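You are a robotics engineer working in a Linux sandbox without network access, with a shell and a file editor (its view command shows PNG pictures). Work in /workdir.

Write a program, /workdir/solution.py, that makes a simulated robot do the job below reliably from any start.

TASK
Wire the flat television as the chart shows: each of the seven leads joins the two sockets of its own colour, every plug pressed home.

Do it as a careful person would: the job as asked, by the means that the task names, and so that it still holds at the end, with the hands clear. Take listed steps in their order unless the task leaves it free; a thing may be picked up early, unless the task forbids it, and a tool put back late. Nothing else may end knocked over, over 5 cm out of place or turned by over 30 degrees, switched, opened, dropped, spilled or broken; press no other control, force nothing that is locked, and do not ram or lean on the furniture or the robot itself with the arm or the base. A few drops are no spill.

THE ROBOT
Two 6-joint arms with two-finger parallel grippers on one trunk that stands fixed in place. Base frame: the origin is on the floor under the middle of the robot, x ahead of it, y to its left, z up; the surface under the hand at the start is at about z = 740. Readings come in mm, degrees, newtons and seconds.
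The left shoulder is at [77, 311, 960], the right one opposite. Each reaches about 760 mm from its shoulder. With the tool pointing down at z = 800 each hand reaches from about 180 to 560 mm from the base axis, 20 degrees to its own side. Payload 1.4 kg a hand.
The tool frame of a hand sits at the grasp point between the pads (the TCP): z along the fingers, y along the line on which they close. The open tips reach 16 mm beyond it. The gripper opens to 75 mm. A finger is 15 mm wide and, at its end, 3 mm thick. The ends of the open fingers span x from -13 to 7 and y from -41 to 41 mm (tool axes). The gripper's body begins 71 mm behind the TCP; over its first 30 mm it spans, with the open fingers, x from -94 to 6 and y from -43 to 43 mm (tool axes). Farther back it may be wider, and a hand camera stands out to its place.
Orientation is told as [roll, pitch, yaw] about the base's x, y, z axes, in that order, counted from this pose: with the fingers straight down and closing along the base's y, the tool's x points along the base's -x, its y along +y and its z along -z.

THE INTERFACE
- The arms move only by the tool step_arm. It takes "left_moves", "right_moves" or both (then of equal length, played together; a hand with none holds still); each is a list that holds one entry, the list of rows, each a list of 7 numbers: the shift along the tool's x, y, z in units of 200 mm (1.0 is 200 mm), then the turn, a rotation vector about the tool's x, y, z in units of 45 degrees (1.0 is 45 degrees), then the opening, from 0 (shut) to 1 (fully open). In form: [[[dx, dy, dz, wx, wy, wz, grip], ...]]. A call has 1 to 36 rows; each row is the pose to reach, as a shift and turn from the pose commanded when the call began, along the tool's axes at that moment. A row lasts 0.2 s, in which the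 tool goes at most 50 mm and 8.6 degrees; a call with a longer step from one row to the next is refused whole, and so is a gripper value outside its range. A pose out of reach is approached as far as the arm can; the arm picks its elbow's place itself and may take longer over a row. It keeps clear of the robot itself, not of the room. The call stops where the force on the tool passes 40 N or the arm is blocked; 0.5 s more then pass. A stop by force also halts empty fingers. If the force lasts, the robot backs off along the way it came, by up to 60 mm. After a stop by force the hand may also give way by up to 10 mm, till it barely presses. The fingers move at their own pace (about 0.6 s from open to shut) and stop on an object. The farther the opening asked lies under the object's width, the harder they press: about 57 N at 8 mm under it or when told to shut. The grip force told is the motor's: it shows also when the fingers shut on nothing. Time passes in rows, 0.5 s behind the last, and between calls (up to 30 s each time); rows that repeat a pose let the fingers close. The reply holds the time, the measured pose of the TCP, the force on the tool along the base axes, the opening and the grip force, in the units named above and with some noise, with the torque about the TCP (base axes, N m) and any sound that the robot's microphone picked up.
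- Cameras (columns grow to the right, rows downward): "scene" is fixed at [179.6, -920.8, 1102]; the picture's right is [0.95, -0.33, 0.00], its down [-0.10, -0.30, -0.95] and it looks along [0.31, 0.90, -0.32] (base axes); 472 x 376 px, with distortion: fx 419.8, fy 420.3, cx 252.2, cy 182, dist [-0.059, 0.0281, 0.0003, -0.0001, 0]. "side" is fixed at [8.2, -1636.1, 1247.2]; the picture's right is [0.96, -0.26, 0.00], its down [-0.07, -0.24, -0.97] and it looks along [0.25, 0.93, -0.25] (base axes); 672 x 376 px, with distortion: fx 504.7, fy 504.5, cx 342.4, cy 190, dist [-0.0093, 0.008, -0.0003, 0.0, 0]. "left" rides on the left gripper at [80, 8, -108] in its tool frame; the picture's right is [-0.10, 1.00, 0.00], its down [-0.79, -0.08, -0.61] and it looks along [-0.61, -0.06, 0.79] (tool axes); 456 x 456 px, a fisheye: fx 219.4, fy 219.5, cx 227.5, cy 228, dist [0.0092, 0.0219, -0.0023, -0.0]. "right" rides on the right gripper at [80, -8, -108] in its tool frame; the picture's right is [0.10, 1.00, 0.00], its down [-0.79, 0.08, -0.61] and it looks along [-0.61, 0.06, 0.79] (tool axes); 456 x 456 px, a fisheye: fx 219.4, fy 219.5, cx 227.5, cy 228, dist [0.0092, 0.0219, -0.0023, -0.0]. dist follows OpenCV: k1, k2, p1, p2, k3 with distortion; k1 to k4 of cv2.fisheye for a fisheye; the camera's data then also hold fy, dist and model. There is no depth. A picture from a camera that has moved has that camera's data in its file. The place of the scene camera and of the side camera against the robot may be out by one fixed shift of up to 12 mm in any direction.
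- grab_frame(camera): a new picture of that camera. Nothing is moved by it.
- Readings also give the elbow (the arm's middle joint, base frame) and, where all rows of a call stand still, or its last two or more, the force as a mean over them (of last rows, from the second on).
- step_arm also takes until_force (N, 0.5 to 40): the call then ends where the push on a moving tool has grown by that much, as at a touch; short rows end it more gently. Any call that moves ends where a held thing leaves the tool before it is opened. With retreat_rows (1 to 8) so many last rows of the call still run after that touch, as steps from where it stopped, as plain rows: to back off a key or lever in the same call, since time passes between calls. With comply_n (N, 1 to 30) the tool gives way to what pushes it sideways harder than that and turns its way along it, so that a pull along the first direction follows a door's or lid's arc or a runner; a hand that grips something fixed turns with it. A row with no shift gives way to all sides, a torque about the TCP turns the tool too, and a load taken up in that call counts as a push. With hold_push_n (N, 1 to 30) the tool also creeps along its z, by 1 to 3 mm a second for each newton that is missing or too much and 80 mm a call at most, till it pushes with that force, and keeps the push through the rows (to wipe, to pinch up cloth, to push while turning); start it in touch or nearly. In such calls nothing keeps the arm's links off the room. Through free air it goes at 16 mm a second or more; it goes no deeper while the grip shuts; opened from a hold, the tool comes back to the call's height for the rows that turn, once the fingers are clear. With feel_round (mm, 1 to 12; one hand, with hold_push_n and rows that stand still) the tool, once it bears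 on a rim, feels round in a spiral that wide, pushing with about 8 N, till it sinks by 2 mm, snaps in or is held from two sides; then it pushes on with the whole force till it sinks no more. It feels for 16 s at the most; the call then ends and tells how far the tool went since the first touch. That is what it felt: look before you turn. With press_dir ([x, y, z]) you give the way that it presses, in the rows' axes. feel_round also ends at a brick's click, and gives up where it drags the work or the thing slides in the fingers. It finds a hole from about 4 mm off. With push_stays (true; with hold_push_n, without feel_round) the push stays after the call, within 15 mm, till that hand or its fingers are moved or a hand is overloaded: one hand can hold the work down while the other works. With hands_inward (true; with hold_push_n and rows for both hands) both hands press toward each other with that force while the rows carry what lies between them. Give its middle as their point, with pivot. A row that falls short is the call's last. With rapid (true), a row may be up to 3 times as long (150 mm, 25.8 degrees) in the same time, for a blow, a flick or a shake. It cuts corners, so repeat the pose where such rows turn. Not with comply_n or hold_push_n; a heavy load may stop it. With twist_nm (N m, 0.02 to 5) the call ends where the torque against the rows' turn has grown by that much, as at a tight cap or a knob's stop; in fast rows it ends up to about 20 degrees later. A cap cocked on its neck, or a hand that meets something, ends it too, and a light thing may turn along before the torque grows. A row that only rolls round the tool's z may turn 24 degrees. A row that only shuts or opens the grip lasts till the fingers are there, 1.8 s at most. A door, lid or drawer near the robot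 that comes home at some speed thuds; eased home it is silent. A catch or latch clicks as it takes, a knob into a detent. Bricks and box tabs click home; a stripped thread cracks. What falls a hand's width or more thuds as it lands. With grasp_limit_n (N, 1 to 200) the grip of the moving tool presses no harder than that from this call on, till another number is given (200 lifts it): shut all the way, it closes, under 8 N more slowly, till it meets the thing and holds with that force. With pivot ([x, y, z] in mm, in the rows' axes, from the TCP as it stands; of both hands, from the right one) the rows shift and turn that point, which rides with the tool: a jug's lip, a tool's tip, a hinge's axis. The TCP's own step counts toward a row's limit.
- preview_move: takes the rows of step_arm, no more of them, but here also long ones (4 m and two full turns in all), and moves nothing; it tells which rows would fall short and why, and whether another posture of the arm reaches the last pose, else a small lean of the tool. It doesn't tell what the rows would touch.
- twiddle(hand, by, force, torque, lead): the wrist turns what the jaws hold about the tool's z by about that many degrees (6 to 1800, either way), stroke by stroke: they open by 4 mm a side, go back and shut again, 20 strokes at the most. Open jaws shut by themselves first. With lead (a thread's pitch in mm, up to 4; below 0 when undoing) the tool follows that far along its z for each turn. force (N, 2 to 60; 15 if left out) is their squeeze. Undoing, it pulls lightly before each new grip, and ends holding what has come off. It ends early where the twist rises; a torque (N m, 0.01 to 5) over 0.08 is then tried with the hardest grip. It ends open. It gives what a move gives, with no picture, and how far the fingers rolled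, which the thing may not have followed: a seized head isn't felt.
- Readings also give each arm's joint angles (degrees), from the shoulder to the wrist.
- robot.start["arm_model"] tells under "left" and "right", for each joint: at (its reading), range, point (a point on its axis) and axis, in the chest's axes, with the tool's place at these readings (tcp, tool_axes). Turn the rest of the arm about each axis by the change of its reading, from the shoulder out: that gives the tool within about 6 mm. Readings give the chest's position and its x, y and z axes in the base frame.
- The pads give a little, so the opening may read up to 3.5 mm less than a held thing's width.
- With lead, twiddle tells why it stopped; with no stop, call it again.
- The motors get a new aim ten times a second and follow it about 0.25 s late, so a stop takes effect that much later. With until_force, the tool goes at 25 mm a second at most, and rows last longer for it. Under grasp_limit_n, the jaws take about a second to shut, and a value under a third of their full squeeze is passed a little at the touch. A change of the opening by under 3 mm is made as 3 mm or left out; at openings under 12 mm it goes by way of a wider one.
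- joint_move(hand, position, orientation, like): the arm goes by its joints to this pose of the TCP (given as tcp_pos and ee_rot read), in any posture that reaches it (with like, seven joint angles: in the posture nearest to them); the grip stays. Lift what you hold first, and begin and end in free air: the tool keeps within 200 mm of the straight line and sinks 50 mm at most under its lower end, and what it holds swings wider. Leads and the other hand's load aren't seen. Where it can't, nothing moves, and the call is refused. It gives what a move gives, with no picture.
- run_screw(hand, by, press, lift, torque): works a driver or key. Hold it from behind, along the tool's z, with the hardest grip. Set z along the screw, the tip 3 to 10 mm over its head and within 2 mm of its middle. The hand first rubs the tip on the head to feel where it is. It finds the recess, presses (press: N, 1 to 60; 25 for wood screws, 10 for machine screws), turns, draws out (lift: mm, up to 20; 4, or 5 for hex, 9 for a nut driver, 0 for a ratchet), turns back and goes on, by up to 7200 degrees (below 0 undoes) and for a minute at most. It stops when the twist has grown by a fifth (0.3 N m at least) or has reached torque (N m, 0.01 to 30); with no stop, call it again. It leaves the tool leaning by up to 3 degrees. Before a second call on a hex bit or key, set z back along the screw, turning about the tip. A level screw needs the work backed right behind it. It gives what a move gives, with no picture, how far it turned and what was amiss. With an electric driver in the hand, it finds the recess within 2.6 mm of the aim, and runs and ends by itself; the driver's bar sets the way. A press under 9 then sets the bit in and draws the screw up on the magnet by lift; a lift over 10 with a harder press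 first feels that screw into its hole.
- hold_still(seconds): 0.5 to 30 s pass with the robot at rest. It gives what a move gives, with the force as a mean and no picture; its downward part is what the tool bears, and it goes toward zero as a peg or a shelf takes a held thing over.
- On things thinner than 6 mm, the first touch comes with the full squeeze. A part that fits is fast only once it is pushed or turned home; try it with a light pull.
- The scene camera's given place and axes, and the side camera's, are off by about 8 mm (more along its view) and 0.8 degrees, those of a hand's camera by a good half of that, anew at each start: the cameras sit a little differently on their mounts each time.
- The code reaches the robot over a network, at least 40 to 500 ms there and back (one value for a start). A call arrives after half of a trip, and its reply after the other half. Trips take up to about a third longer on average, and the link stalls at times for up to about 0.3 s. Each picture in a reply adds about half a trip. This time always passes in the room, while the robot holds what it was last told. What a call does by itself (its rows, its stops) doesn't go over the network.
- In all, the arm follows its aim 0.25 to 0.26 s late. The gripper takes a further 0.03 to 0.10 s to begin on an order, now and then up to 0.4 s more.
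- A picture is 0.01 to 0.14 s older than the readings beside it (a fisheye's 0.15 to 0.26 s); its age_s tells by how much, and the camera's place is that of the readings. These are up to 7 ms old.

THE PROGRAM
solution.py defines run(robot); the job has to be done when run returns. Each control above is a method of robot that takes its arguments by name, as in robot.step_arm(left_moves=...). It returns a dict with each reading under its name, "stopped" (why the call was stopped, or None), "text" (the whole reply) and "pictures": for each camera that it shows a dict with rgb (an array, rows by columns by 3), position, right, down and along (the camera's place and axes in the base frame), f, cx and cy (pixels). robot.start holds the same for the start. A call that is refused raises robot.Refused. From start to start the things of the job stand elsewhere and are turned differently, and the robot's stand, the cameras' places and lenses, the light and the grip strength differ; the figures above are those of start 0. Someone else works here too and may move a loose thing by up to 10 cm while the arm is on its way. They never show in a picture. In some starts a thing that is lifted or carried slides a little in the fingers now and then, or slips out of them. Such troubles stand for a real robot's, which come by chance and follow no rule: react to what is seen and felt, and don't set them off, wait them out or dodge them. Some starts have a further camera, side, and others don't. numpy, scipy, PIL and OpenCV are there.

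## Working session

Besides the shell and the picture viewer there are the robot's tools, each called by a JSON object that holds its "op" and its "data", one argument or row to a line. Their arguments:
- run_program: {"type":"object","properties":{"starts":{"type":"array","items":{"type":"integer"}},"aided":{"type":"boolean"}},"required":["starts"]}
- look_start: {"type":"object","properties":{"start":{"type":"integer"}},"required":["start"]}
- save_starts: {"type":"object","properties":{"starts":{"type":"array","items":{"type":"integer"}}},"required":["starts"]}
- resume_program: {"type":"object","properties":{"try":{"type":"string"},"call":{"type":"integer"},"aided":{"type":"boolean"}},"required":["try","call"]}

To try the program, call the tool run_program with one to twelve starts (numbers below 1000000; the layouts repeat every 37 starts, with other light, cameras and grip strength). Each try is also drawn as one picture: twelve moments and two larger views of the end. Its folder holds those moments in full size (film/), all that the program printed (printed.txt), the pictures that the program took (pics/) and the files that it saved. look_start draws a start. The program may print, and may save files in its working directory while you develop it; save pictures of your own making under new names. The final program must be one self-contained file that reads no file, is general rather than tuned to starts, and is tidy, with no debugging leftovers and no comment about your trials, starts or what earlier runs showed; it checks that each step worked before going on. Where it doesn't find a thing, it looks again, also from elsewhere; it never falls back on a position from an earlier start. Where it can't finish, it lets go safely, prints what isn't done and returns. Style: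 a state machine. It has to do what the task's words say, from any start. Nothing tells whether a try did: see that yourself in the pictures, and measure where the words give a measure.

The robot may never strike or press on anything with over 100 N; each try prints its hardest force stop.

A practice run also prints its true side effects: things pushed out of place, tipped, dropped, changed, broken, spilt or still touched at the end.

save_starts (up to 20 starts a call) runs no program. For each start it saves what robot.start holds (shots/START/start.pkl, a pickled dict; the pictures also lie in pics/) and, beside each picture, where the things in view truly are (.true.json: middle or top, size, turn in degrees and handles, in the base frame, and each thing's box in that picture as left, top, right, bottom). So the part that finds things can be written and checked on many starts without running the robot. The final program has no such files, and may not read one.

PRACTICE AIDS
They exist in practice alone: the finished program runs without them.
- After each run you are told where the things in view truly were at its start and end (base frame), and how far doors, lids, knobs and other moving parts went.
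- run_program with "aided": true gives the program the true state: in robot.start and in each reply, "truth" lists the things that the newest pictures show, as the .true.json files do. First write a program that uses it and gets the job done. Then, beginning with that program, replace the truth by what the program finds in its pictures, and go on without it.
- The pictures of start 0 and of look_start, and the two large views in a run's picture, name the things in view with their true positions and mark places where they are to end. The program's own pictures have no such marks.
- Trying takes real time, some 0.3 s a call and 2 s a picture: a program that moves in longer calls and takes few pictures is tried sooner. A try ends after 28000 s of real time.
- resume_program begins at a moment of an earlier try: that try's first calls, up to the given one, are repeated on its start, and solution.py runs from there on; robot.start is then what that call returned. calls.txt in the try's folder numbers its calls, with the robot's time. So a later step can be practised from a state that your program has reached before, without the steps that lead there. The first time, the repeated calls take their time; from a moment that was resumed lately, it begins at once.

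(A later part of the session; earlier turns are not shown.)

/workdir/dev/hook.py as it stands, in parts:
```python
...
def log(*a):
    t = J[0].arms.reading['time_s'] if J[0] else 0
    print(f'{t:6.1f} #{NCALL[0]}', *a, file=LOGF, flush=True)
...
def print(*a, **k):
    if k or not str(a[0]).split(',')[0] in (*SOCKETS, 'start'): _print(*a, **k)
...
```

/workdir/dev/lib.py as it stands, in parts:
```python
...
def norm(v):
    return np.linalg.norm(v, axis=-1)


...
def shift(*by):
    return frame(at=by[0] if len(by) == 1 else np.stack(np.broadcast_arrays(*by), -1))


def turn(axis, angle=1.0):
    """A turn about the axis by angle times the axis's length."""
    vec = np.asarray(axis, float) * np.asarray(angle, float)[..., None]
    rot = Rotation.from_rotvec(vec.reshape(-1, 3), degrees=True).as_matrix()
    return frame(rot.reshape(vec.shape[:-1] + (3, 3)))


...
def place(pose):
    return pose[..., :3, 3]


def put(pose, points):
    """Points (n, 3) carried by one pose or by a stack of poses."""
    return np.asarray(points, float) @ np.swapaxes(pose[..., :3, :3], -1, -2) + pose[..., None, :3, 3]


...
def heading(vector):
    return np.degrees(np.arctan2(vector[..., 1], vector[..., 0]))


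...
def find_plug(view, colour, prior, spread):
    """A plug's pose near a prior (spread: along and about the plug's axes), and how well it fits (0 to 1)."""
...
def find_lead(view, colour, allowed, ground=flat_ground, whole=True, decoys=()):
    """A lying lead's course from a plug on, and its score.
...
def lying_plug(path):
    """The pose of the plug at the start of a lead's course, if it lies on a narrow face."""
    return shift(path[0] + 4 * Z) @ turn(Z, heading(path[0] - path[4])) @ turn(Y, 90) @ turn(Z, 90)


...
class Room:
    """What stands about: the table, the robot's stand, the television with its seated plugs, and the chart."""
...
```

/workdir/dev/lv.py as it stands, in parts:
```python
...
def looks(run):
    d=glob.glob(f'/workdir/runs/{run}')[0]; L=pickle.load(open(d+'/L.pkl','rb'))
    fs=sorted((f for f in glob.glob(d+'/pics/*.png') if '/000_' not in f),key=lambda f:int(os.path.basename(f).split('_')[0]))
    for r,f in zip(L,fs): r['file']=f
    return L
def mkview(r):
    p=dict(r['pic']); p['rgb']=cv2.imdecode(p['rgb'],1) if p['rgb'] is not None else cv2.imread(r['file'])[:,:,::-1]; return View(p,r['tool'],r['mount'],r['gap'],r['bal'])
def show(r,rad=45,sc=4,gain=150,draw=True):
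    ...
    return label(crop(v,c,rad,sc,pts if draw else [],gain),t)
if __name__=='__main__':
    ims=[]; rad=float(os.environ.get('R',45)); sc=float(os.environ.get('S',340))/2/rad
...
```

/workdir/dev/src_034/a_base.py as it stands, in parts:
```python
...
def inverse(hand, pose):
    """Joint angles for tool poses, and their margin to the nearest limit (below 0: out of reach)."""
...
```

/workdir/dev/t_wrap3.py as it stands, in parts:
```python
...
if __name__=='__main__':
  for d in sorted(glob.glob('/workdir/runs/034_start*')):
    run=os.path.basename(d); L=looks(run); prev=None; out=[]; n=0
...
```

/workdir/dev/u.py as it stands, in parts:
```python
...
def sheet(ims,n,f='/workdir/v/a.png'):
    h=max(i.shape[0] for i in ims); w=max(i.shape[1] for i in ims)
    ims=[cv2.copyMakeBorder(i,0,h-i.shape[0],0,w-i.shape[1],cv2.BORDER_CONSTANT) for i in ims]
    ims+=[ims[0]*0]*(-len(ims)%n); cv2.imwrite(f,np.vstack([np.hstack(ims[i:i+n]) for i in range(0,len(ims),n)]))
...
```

View /workdir/v/a.png

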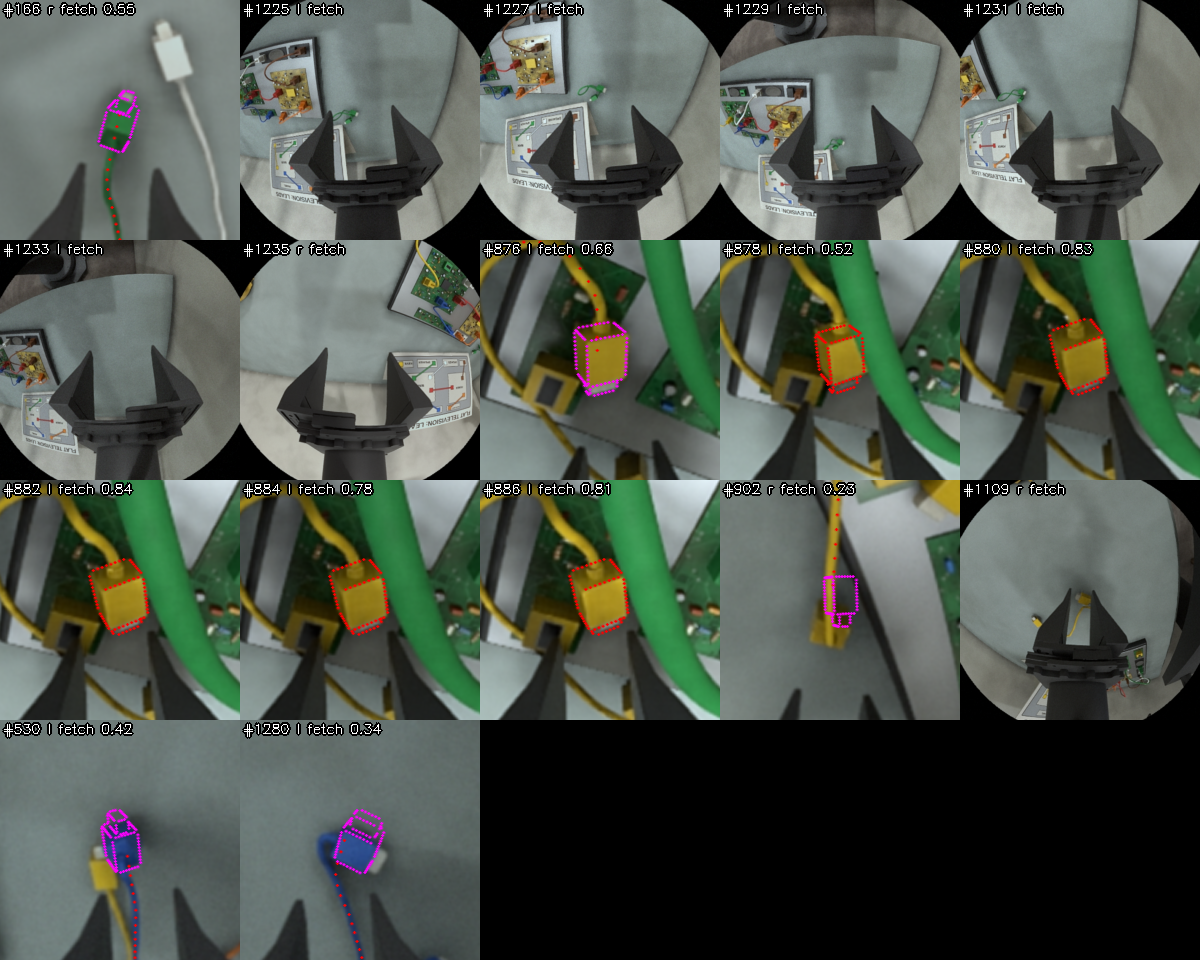

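```bash
cd /workdir && sed -n 334,348p src/b_see.py && sed -n 446,495p src/b_see.py && sed -n '/^def attitude(/,/^def /p' src/a_base.py | head -12
```

```text
    pose, _ = view.search(TV_WHOLE.probes(view, prior, 4, 220, masked=True), prior, spread, view.pose, 1500, 0.3)
    pose, _ = view.search(TV_FINE.probes(view, pose, 2, 220, masked=True), pose, spread / 3, view.pose, 900, 0.5)
    return view.fit(TV_SHARP.outline, pose, pose, [10, 10, 10, 3, 3, 3], (3, 3, 2, 2, 1.5))


# A plug's frame lies in the middle of its body: z points to the tongue, x across its 13 mm, y across its 16 mm.
PLUG_TIP, PLUG_BACK, SEAT_HEIGHT = 17.0, 10.0, 10.0
PLUG_BOXES = (((0, 0, 13.5), (6.1, 12.1, 7.1)), ((0, 0, 0), (12.9, 16, 20)))
PLUG_RODS = ((2.85, -10, -14.4), (1.6, -14.4, -24))
PLUGS = {colour: Boxes([(*PLUG_BOXES[0], "none"), (*PLUG_BOXES[1], colour if colour in HUES else "none")], 1.8)
         for colour in SOCKETS}
PLUG_SKETCH = Boxes([(*box, "dark") for box in (*PLUG_BOXES, ((0, 0, -18), (3, 3, 16)))], 3.5)
OPPONENT = unit(np.array([(1, 1, 1), (1, -1, 0), (1, 1, -2.0)]))


def spaced(spread, step, most=np.inf):
    count = int(min(1.7 * spread, most) / step + 0.5)
    return step * np.arange(-count, count + 1)


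class PlugScan:
    """Rates sketches of a plug, slid over a picture, by the run of the edges and by the colour inside."""
    INSIDE, RIM = np.array([(x, y, z) for x in (-4, 4) for y in (-5, 5) for z in (-7, -2, 2, 7)], float), 150

    def __init__(self, view, colour):
        if colour in HUES:
            tint = view.cues[..., CUES.index(colour)] - 0.7
        else:
            tint = -view.cues[..., :len(HUES)].max(-1) - ramp(view.cues[..., CUES.index("dark")], 0.7, 1)
        maps = np.moveaxis(np.dstack([view.grain, tint]) * view.free, -1, 0)
        self.view, self.maps = view, np.pad(maps, ((0, 0), (self.RIM,) * 2, (self.RIM,) * 2))

    def rate(self, pose, slides=np.zeros((1, 2), int)):
        points, tangent, _, _ = PLUG_SKETCH.outline(self.view, pose, False)
        uv = self.view.project(put(pose, np.vstack([points, self.INSIDE])))
        grain = np.round(heading(self.view.project(put(pose, points + tangent)) - uv[:len(points)]) * GRAINS / 180) % GRAINS
        u, v = np.clip(uv + 0.5, 0, np.array(self.view.rgb.shape[1::-1]) - 1).astype(int).T + self.RIM
        spots = np.ravel_multi_index((np.r_[grain, [GRAINS] * len(self.INSIDE)].astype(int), v, u), self.maps.shape)
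        group = np.r_[np.abs(tangent[:, 2]), [2] * len(self.INSIDE)] == np.arange(3)[:, None]
        weights = (group / np.maximum(group.sum(1, keepdims=True), 1)).astype(np.float32)
        across, along, tint = weights @ self.maps.take(spots[:, None] + slides @ [1, self.maps.shape[2]])
        return np.sqrt(np.maximum(across, 0.02) * np.maximum(along, 0.02)) + 0.6 * tint

    def search(self, prior, spread):
        """The pose of the best sketch among many of different sizes and turns."""
        view, width, swing = self.view, spread[:3].max(), spread[3:5].max()
        distance, way, middle = norm(place(prior) - view.eye), unit(place(prior) - view.eye), view.project(place(prior))
        scale = width * view.focal[0] / distance
        slides = np.stack(np.meshgrid(*[spaced(1.6 * scale, 2, self.RIM - 2)] * 2), -1).reshape(-1, 2)
        best = -np.inf, prior
        for roll, depth, tilt in product(spaced(spread[5], 26, 85), spaced(width, 0.09 * distance), spaced(swing, 9)):
            rot = (turn(way, tilt) @ prior @ turn(Z, roll))[:3, :3]
            score = self.rate(frame(rot, place(prior) + depth * way), slides)
            score -= 0.01 * (np.square(norm(slides) / scale) + np.square([roll / spread[5], depth / width, tilt / swing]).sum())
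            if score.max() > best[0]:
                best = score.max(), frame(rot, view.eye + (distance + depth) * view.ray(middle + slides[score.argmax()]))
        return best[1]


def receded(view, plug, sign=1):
    """Blur makes a plug look smaller, and so farther off: where it seems to be, or with sign -1, where it then is."""
    way = place(plug) - view.eye
    return frame(plug[:3, :3], view.eye + way / (1 - sign * norm(way) / 4700))


def attitude(yaw, pitch, roll=0.0):
    """The tool turned from fingers-down; a positive pitch lowers its camera."""
    return turn(Z, yaw) @ turn(Y, -np.asarray(pitch)) @ DOWN @ turn(Z, roll)


def attitude_angles(tool):
```

```bash
cd /workdir/dev && cat > t_ly.py <<'E'
from lv import *
import time
def find_lying_plug(view, colour, lying, enough=0.7):
    best = find_plug(view, colour, lying, (4, 4, 4, 5, 8, 45)); first=best[1]
    for pitch, yaw in product((0, 45), (0, 72, -72, 144, -144)):
        if best[1] < enough:
            prior = shift(place(lying)) @ turn(Z, heading(lying[:3, 2]) + yaw) @ turn(Y, 90 + pitch) @ turn(Z, 90)
            p,f = find_plug(view, colour, prior, (7, 7, 7, 22, 22, 60))
            if f-0.05>best[1]: best=p,f-0.05
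    return best, first
if __name__=='__main__':
  ims=[]; fs=[]
  for d in sorted(glob.glob('/workdir/runs/034_start*')):
    run=os.path.basename(d); L=looks(run)
    for r in L:
        leads=[f for f in r['fits'] if f[0]=='lead' and f[2] is not None and len(f[2])<16]
        if r['state']=='fetch' and leads:
            pl=[f for f in r['fits'] if f[0]=='plug']
            fs.append(pl[0][5] if pl else 0)
            if not pl or pl[0][5]<0.7:
                v=mkview(r); t=time.time(); (p,f),first=find_lying_plug(v,r['colour'],lying_plug(leads[0][2]))
                T=[t_ for t_ in r['truth'] if t_['name']==r['colour']+' plug']; c=put(p,[(0,0,3.5)])[0]
                tt=min(T,key=lambda t_:norm(c-t_['centre'])) if T else None
                print(run[4:],r['n'],r['colour'],'%.2f %.2f->%.2f'%(leads[0][3],first,f),'pitch %.0f'%np.degrees(np.arcsin(-p[2,2])),'yaw %.0f'%heading(p[:3,2]), (c-tt['centre'],tt['yaw'],tt['tilt']) if tt else '', '%.0fs'%(time.time()-t))
                r=dict(r); r['fits']=[('plug',r['colour'],0,0,p,f)]; ims.append(show(r,50,2))
  print(np.sort(fs).round(2).tolist())
  sheet(ims[:30],6)
E
python t_ly.py
```

```text
start0 166 green 0.98 0.55->0.79 pitch 59 yaw 135  3s
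start11 37 blue 0.86 0.61->0.67 pitch 21 yaw -174 (array([ -7.49,   8.85, -16.68]), -90.0, 90) 5s
start11 355 white 0.96 0.64->0.72 pitch 15 yaw -180  1s
start14 200 white 0.83 0.61->0.61 pitch 1 yaw -176  5s
start14 371 blue 1.00 0.63->0.67 pitch 66 yaw 176 (array([4.22, 2.37, 3.44]), -92.0, 90) 5s
start16 37 green 1.00 0.69->0.69 pitch 68 yaw -167  5s
start16 108 white 0.99 0.54->0.57 pitch -0 yaw 6  5s
start16 530 blue 0.99 0.42->0.51 pitch 77 yaw -160 (array([ 5.96,  6.4 , -7.68]), -46.0, 0) 5s
start16 1125 brown 0.57 0.52->0.62 pitch 34 yaw 172 (array([ 2.86,  5.68, -0.39]), 117.0, 56) 5s
start16 1280 blue 0.95 0.34->0.66 pitch 46 yaw 57 (array([ 2.52,  5.38, -0.21]), -13.0, 90) 5s
start16 1318 blue 0.96 0.34->0.68 pitch -2 yaw 78 (array([-0.3 ,  5.49,  2.84]), -13.0, 90) 6s
start16 1356 blue 0.94 0.41->0.74 pitch -2 yaw 80 (array([1.25, 6.22, 0.92]), -11.0, 90) 2s
start16 1394 blue 0.93 0.34->0.76 pitch -4 yaw 76 (array([0.58, 6.4 , 2.44]), -103.0, 90) 2s
start16 1432 blue 0.94 0.25->0.73 pitch -3 yaw 75 (array([-0.32,  8.17,  1.07]), -105.0, 90) 2s
start16 1583 brown 0.97 0.36->0.63 pitch 2 yaw 91 (array([10.99,  0.01,  3.72]), 179.0, 90) 5s
start17 197 green 0.99 0.69->0.69 pitch -1 yaw 172  5s
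start18 130 white 0.99 0.68->0.68 pitch -4 yaw 18  5s
start18 251 red 1.00 0.67->0.67 pitch 1 yaw 180 (array([ 1.32, -9.69,  5.05]), -91.0, 90) 5s
start19 37 green 0.99 0.66->0.69 pitch 67 yaw 174  5s
start19 59 green 0.99 0.64->0.73 pitch 66 yaw -179  5s
start19 121 white 0.95 0.62->0.62 pitch 5 yaw 178  5s
start3 876 yellow 0.86 0.66->0.66 pitch 1 yaw -68 (array([ -2.92, -11.44,  -2.93]), 10.0, 84) 5s
start3 902 yellow 0.99 0.23->0.38 pitch 0 yaw -126 (array([ 16.56, -24.36, -30.59]), -42.0, 3) 6s
start8 321 white 0.94 0.69->0.72 pitch 14 yaw 170  1s
start9 362 white 0.85 0.66->0.66 pitch 6 yaw 178  5s
start9 775 brown 0.93 0.57->0.63 pitch 11 yaw -146 (array([-0.51,  9.98, -6.38]), -57.0, 90) 5s
[0.23000000417232513, 0.25, 0.3400000035762787, 0.3400000035762787, 0.3400000035762787, 0.36000001430511475, 0.4099999964237213, 0.41999998688697815, 0.5199999809265137, 0.5400000214576721, 0.550000011920929, 0.5699999928474426, 0.6100000143051147, 0.6100000143051147, 0.6200000047683716, 0.6299999952316284, 0.6399999856948853, 0.6399999856948853, 0.6600000262260437, 0.6600000262260437, 0.6600000262260437, 0.6700000166893005, 0.6800000071525574, 0.6899999976158142, 0.6899999976158142, 0.6899999976158142, 0.699999988079071, 0.7099999785423279, 0.7200000286102295, 0.7300000190734863, 0.7300000190734863, 0.7400000095367432, 0.7400000095367432, 0.7400000095367432, 0.7400000095367432, 0.75, 0.75, 0.7599999904632568, 0.7599999904632568, 0.7599999904632568, 0.7599999904632568, 0.7699999809265137, 0.7699999809265137, 0.7699999809265137, 0.7799999713897705, 0.7799999713897705, 0.7799999713897705, 0.7900000214576721, 0.7900000214576721, 0.800000011920929, 0.800000011920929, 0.800000011920929, 0.800000011920929, 0.800000011920929, 0.800000011920929, 0.800000011920929, 0.800000011920929, 0.8100000023841858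, 0.8100000023841858, 0.8100000023841858, 0.8100000023841858, 0.8100000023841858, 0.8100000023841858, 0.8100000023841858, 0.8100000023841858, 0.8199999928474426, 0.8199999928474426, 0.8199999928474426, 0.8299999833106995, 0.8399999737739563, 0.8399999737739563, 0.8399999737739563, 0.8399999737739563, 0.8399999737739563, 0.8399999737739563, 0.8399999737739563, 0.8500000238418579, 0.8500000238418579, 0.8600000143051147, 0.8600000143051147, 0.8600000143051147, 0.8600000143051147, 0.8600000143051147, 0.8600000143051147, 0.8700000047683716, 0.8700000047683716, 0.8700000047683716, 0.8799999952316284, 0.8799999952316284, 0.8799999952316284, 0.8899999856948853, 0.8899999856948853, 0.8899999856948853, 0.8899999856948853, 0.8899999856948853, 0.8999999761581421, 0.8999999761581421, 0.8999999761581421, 0.8999999761581421, 0.9100000262260437, 0.9100000262260437]
```

View /workdir/v/a.png

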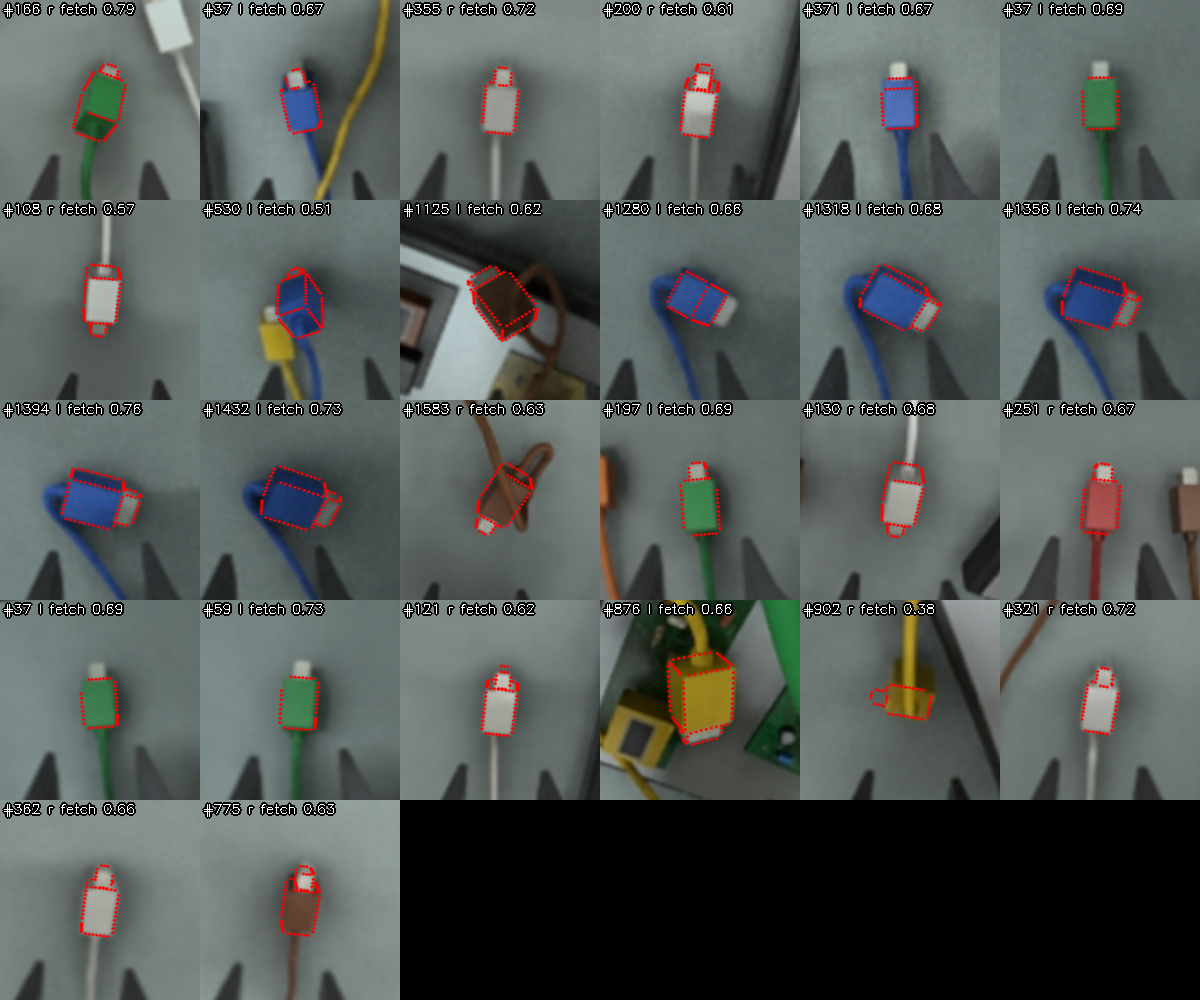

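```bash
cd /workdir/dev && cat > t_loop.py <<'E'
from lv import *
L=looks('034_start0')
for r in L:
    if 1220<r['n']<1240:
        for f in r['fits']:
            if f[0]=='lead': print(r['n'],'%.2f'%f[3], None if f[2] is None else (f[2][0],f[2][-1]))
        v=mkview(r); room=Room(); room.tv=r['tv']
        p,s=find_lead(v,'green',room.on_table,flat_ground,False); print('   short %.2f'%s, None if p is None else p[0])
for run,ns in (('034_start3',(1100,1125)),('034_start0',(166,185))):
  for r in looks(run):
    if ns[0]<r['n']<ns[1]: print(r['n'],r['state'],[(f[0],round(float(f[-1]),2)) for f in r['fits']], round(r['gap'],1))
E
python t_loop.py; cat ed.py
```

```text
1225 0.13 (array([595.76, 285.77, 744.  ]), array([706.59,  98.47, 744.  ]))
   short 0.71 [595.76 285.77 744.  ]
1227 0.16 (array([599.29, 285.27, 744.  ]), array([750.64, 181.01, 744.  ]))
   short 0.86 [586.68 279.77 744.  ]
1229 0.11 (array([583.46, 276.67, 744.  ]), array([759.44, 123.42, 744.  ]))
   short 0.55 [583.46 276.67 744.  ]
1231 0.23 (array([618.88, 264.25, 744.  ]), array([703.13, 103.07, 744.  ]))
   short 0.79 [584.23 235.71 744.  ]
1233 0.00 None
   short 0.00 None
1235 0.00 None
   short 0.00 None
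1237 0.00 None
   short 0.00 None
1239 0.00 None
   short 0.00 None
1102 fetch [('lead', 0.48)] 75.1
1104 fetch [('lead', 0.0)] 74.8
1106 fetch [('lead', 0.0)] 74.8
1109 fetch [('lead', 0.0)] 26.2
1111 fetch [('lead', 0.53)] 75.1
1113 fetch [('lead', 0.52)] 75.1
1115 fetch [('lead', 0.46)] 75.1
1117 fetch [('lead', 0.41)] 75.1
1119 fetch [('lead', 0.43)] 75.1
1121 fetch [('lead', 0.0)] 74.8
1123 fetch [('lead', 0.0)] 74.8
168 fetch [('plug', 0.65)] 26.2
170 fetch [('plug', 0.6)] 26.2
172 fetch [('plug', 0.58)] 26.2
176 fetch [('plug', 0.54), ('plug', 0.57)] 12.2
178 take_over [('plug', 0.54)] 12.0
179 take_over [] 36.1
180 take_over [] 12.0
182 take_over [] 36.1
183 take_over [] 12.0
def sub(f,a,b):
    f='/workdir/src/'+f if '/' not in f else f
    s=open(f).read(); assert s.count(a)==1,(f,a[:60],s.count(a)); open(f,'w').write(s.replace(a,b))
def between(f,a,b,new):
    f='/workdir/src/'+f if '/' not in f else f
    s=open(f).read(); assert s.count(a)==1,(f,a[:60],s.count(a)); i=s.index(a); j=s.index(b,i) if b else len(s); open(f,'w').write(s[:i]+new+s[j:])
```

```bash
cd /workdir && grep -h -B7 "SETBACK the plug is out of reach" runs/034_start*/log.txt | grep "pass \|SETBACK\|TAKE_\|hands\|plug [lr]" | cut -c8-140 | head -40
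```

```text
#629 TAKE_OVER orange left 52 ('left', ('orange', 0), -90, False) {'right': (-90, 10, 'w')}
#629   pass 0.07 [475.  10. 894.] [ 94.  57. 142.] [  3.  87. -33.]
#631    plug r 0.62 in tool [16.6  0.1  9.9] -90 1 d [-0.3  0.1 -0.3  2.  -0.   0.9] err [-6.7  3.9 -0.4]
#633    hands 1.67 skew [0. 0. 0.] -> [-3.  -1.5  0.9] giver in tool [ 12.5 -12.4  74.5]
#633 SETBACK the plug is out of reach
#264    plug r 0.72 in tool [-0.4  0.2  9.5] 86 89 d [ 0.2 -0.7 -2.   0.3 -0.8 -0.6] err [10.  16.7 -0.4]
#264    plug r 0.74 in tool [-0.1  0.2  9.3] 87 89 d [ 0.2 -0.8 -1.7  1.7 -0.7 -0.8] err [ 9.6 16.6 -0.4]
#264 TAKE_OVER red left -90 ('left', ('red', 1), 0, False) {'right': (87, 6, 'n')}
#264   pass 0.13 [ 287.   -9. 1103.] [88. 41. 51.] [-43.  59. 122.]
#266    plug r 0.64 in tool [-1.  -0.  10.5] 88 89 d [-0.   1.2 -0.8  0.2  0.2 -1.3] err [-2.7  4.4 -0.7]
#268    hands 1.68 skew [0. 0. 0.] -> [-2.3  2.4  4.2] giver in tool [18.2 16.1 45.7]
#268 SETBACK the plug is out of reach
#679   pass 0.30 [ 283.  -60. 1042.] [-63.  38. 105.] [ 99.  56. 105.]
#681    plug l 0.86 in tool [ 0.8  0.2 14.1] 64 89 d [ 0.2 -0.6  0.4  0.1 -1.7 -0.5] err [7.3 1.2 4. ]
#683    hands 1.58 skew [0. 0. 0.] -> [-3.7 -0.6 -5.6] giver in tool [25.2 22.5 51.6]
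#683 SETBACK the plug is out of reach
#684   pass 0.14 [ 287.  -26. 1071.] [-34.  42. 134.] [95. 61. 85.]
#686    plug l 0.88 in tool [ 1.6  0.2 12.8] 65 90 d [ 0.2 -1.5  0.1  0.1 -1.4 -0.4] err [9.4 3.4 5.5]
#688    hands 1.76 skew [0. 0. 0.] -> [-6.4 -1.9 -3.9] giver in tool [42.3 20.5 51.8]
#688 SETBACK the plug is out of reach
#66   pass 0.48 [ 358.  -22. 1063.] [99. 67. 96.] [-43. 101.  69.]
#68    plug r 0.79 in tool [16.6 -0.   8.8] -91 1 d [ 2.3 -0.   0.1  0.2 -0.6  0.9] err [  7.8 -14.7  -1.4]
#68    plug r 0.73 in tool [16.3  0.1  9.6] -94 1 d [ 3.1  0.1  0.5 -0.  -3.7  1.2] err [  8.  -14.1  -1.6]
#69    plug l 0.75 in tool [-0.  -1.9 57.2] 49 -2 d [ 0.4  0.4 -4.  -2.6  1.7 -0.1] err [  4.  -13.6  -1.2]
#69 SETBACK the plug is out of reach
#697 TAKE_OVER orange left 52 ('left', ('orange', 0), -90, False) {'right': (-90, 10, 'w')}
#697   pass 0.07 [504. 285. 949.] [31. 79. 53.] [-64.  73. 168.]
#699    plug r 0.86 in tool [17.4  0.1  7.4] -90 1 d [-1.9  0.1 -1.3  0.5 -0.   0.8] err [0.2 6.9 1.3]
#699    plug r 0.86 in tool [17.5  0.1  7.2] -90 1 d [-2.1  0.1 -1.4  0.5 -0.   0.8] err [-0.   6.9  1.3]
#701    hands 1.76 skew [0. 0. 0.] -> [ 2.2 -1.1 -3.9] giver in tool [19.9 12.6 78.9]
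#701 SETBACK the plug is out of reach
#702 TAKE_OVER orange left 52 ('left', ('orange', 0), -90, False) {'right': (-90, 12, 'w')}
#702   pass 0.00 [509. 274. 935.] [28. 75. 58.] [-66.  70. 165.]
#704    plug r 0.82 in tool [17.3  0.1  7.4] -90 0 d [ 0.2  0.1  0.2 -0.  -0.1 -0.1] err [1.7 6.7 2.5]
#706    hands 1.72 skew [0. 0. 0.] -> [ 0.2 -3.3 -4.9] giver in tool [36.7 17.1 75.5]
#706 SETBACK the plug is out of reach
#430    plug r 0.66 in tool [5.4 0.  5.5] 60 89 d [ 0.  -6.7 -2.8  7.6  0.7 -1.2] err 
#430 TAKE_OVER green left -90 ('right', ('green', 0), 90, False) {'right': (60, 5, 'n')}
#430   pass 0.16 [ 303.  -15. 1078.] [  45.   38. -117.] [-102.   58. -101.]
#432    plug r 0.84 in tool [ 4.5 -0.2  6.9] 60 -89 d [-0.2  1.7 -0.2  0.1  0.2  0.7] err 
```

```bash
cd /workdir && grep -l "#706 SETBACK the plug is out of reach" runs/034_start*/log.txt; grep -l "#268 SETBACK the plug is out of reach" runs/034_start*/log.txt; sed -n '/^def inverse/,/^def /p' src/a_base.py; grep -n "JOINT_LOW\b.*=" src/a_base.py; cd dev; cat > t_re.py <<'E'
from lv import *
import re
for d in sorted(glob.glob('/workdir/runs/034_start*')):
    ns=[int(m) for m in re.findall(r'#(\d+) SETBACK the plug is out of reach',open(d+'/log.txt').read())]
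    if not ns: continue
    L=looks(os.path.basename(d))
    for n in ns:
        rs=[r for r in L if n-2<=r['n']<=n]
        print(os.path.basename(d)[4:],n,rs[-1]['state'],[(r['h'][0],inverse(r['h'],r['tool'])[0].round().astype(int).tolist(),round(float(inverse(r['h'],r['tool'])[1]))) for r in rs[-2:]])
E
python t_re.py
```

```text
runs/034_start16/log.txt
runs/034_start11/log.txt
def inverse(hand, pose):
    """Joint angles for tool poses, and their margin to the nearest limit (below 0: out of reach)."""
    s = -SIDE[hand]
    wrist = put(pose, [[-44, 0, -166.3]])[..., 0, :] - [60, -300 * s, 960]
    azimuth = heading(wrist)
    local = turn(Z, -azimuth) @ pose
    swing = np.degrees(np.arcsin(np.clip(local[..., 1, 2], -1, 1)))
    dip = np.arctan2(-local[..., 2, 2], local[..., 0, 2])
    out = norm(wrist[..., :2]) - 20 - 74 * np.cos(dip)
    up = wrist[..., 2] + 74 * np.sin(dip)
    k = (out ** 2 + up ** 2 - UPPER_ARM ** 2 - FOREARM ** 2) / (2 * UPPER_ARM * FOREARM)
    bend = np.arccos(np.clip(k, -1, 1))
    shoulder = np.degrees(np.arctan2(out, up) - np.arctan2(FOREARM * np.sin(bend), UPPER_ARM + FOREARM * np.cos(bend)))
    elbow = np.degrees(bend) + ELBOW_OFFSET
    rest = turn(Z, -swing) @ turn(Y, -np.degrees(dip)) @ local
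    roll = np.degrees(np.arctan2(rest[..., 2, 1], rest[..., 1, 1]))
    q = np.stack([s * azimuth, shoulder, elbow, np.degrees(dip) - shoulder - elbow + 90, 90 - s * swing, s * roll], -1)
    margin = np.minimum(q - JOINT_LOW, JOINT_HIGH - q).min(-1)
    return q, margin - 100 * np.maximum(np.abs(k) - 1, 0)


def jacobian(hand, q, point):
96:JOINT_LOW = np.array([-148.0, -88, 16, -88, 2, -118])
start0 633 take_over [('l', [57, 29, 142, -76, 150, 37], 12), ('r', [19, 49, 79, 29, 37, 77], 35)]
start11 268 take_over [('l', [79, -28, 123, 33, 120, -101], 17), ('r', [38, 7, 74, 69, 58, 9], 19)]
start14 683 take_over [('r', [9, 11, 93, 77, 35, 14], 11), ('l', [64, -2, 104, 37, 90, -103], 15)]
start14 688 take_over [('r', [14, 8, 90, 65, 31, 14], 23), ('l', [71, -5, 104, 43, 112, -105], 13)]
start15 69 take_over [('r', [20, 17, 90, 47, 27, 31], 25), ('l', [67, -8, 164, -77, 113, -74], 11)]
start16 701 take_over [('l', [-32, 41, 91, 64, 19, 82], 17), ('r', [55, 62, 54, -12, 113, 57], 38)]
start16 706 take_over [('l', [-31, 44, 89, 66, 20, 84], 18), ('r', [55, 62, 53, -11, 115, 65], 37)]
start19 434 take_over [('l', [20, 18, 74, 72, 34, 28], 16), ('r', [60, -12, 106, 46, 98, -105], 13)]
start3 501 take_over [('l', [-15, 34, 110, 42, 14, 108], 10), ('r', [56, 41, 82, -7, 122, 69], 49)]
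start8 674 take_over [('r', [35, 68, 59, -30, 42, 90], 28), ('l', [-17, 25, 148, -74, 11, -91], 9)]
start8 678 take_over [('r', [38, 70, 44, -3, 45, 92], 26), ('l', [-22, 19, 152, -73, 14, -73], 12)]
start8 682 take_over [('r', [37, 52, 72, 3, 63, 101], 17), ('l', [-15, 25, 143, -77, 11, -50], 9)]
start9 50 take_over [('l', [25, 5, 90, 69, 64, 85], 19), ('r', [35, -16, 165, -76, 58, -8], 10)]
start9 292 take_over [('l', [25, 20, 78, 39, 38, 51], 36), ('r', [37, -15, 165, -77, 75, -64], 10)]
```

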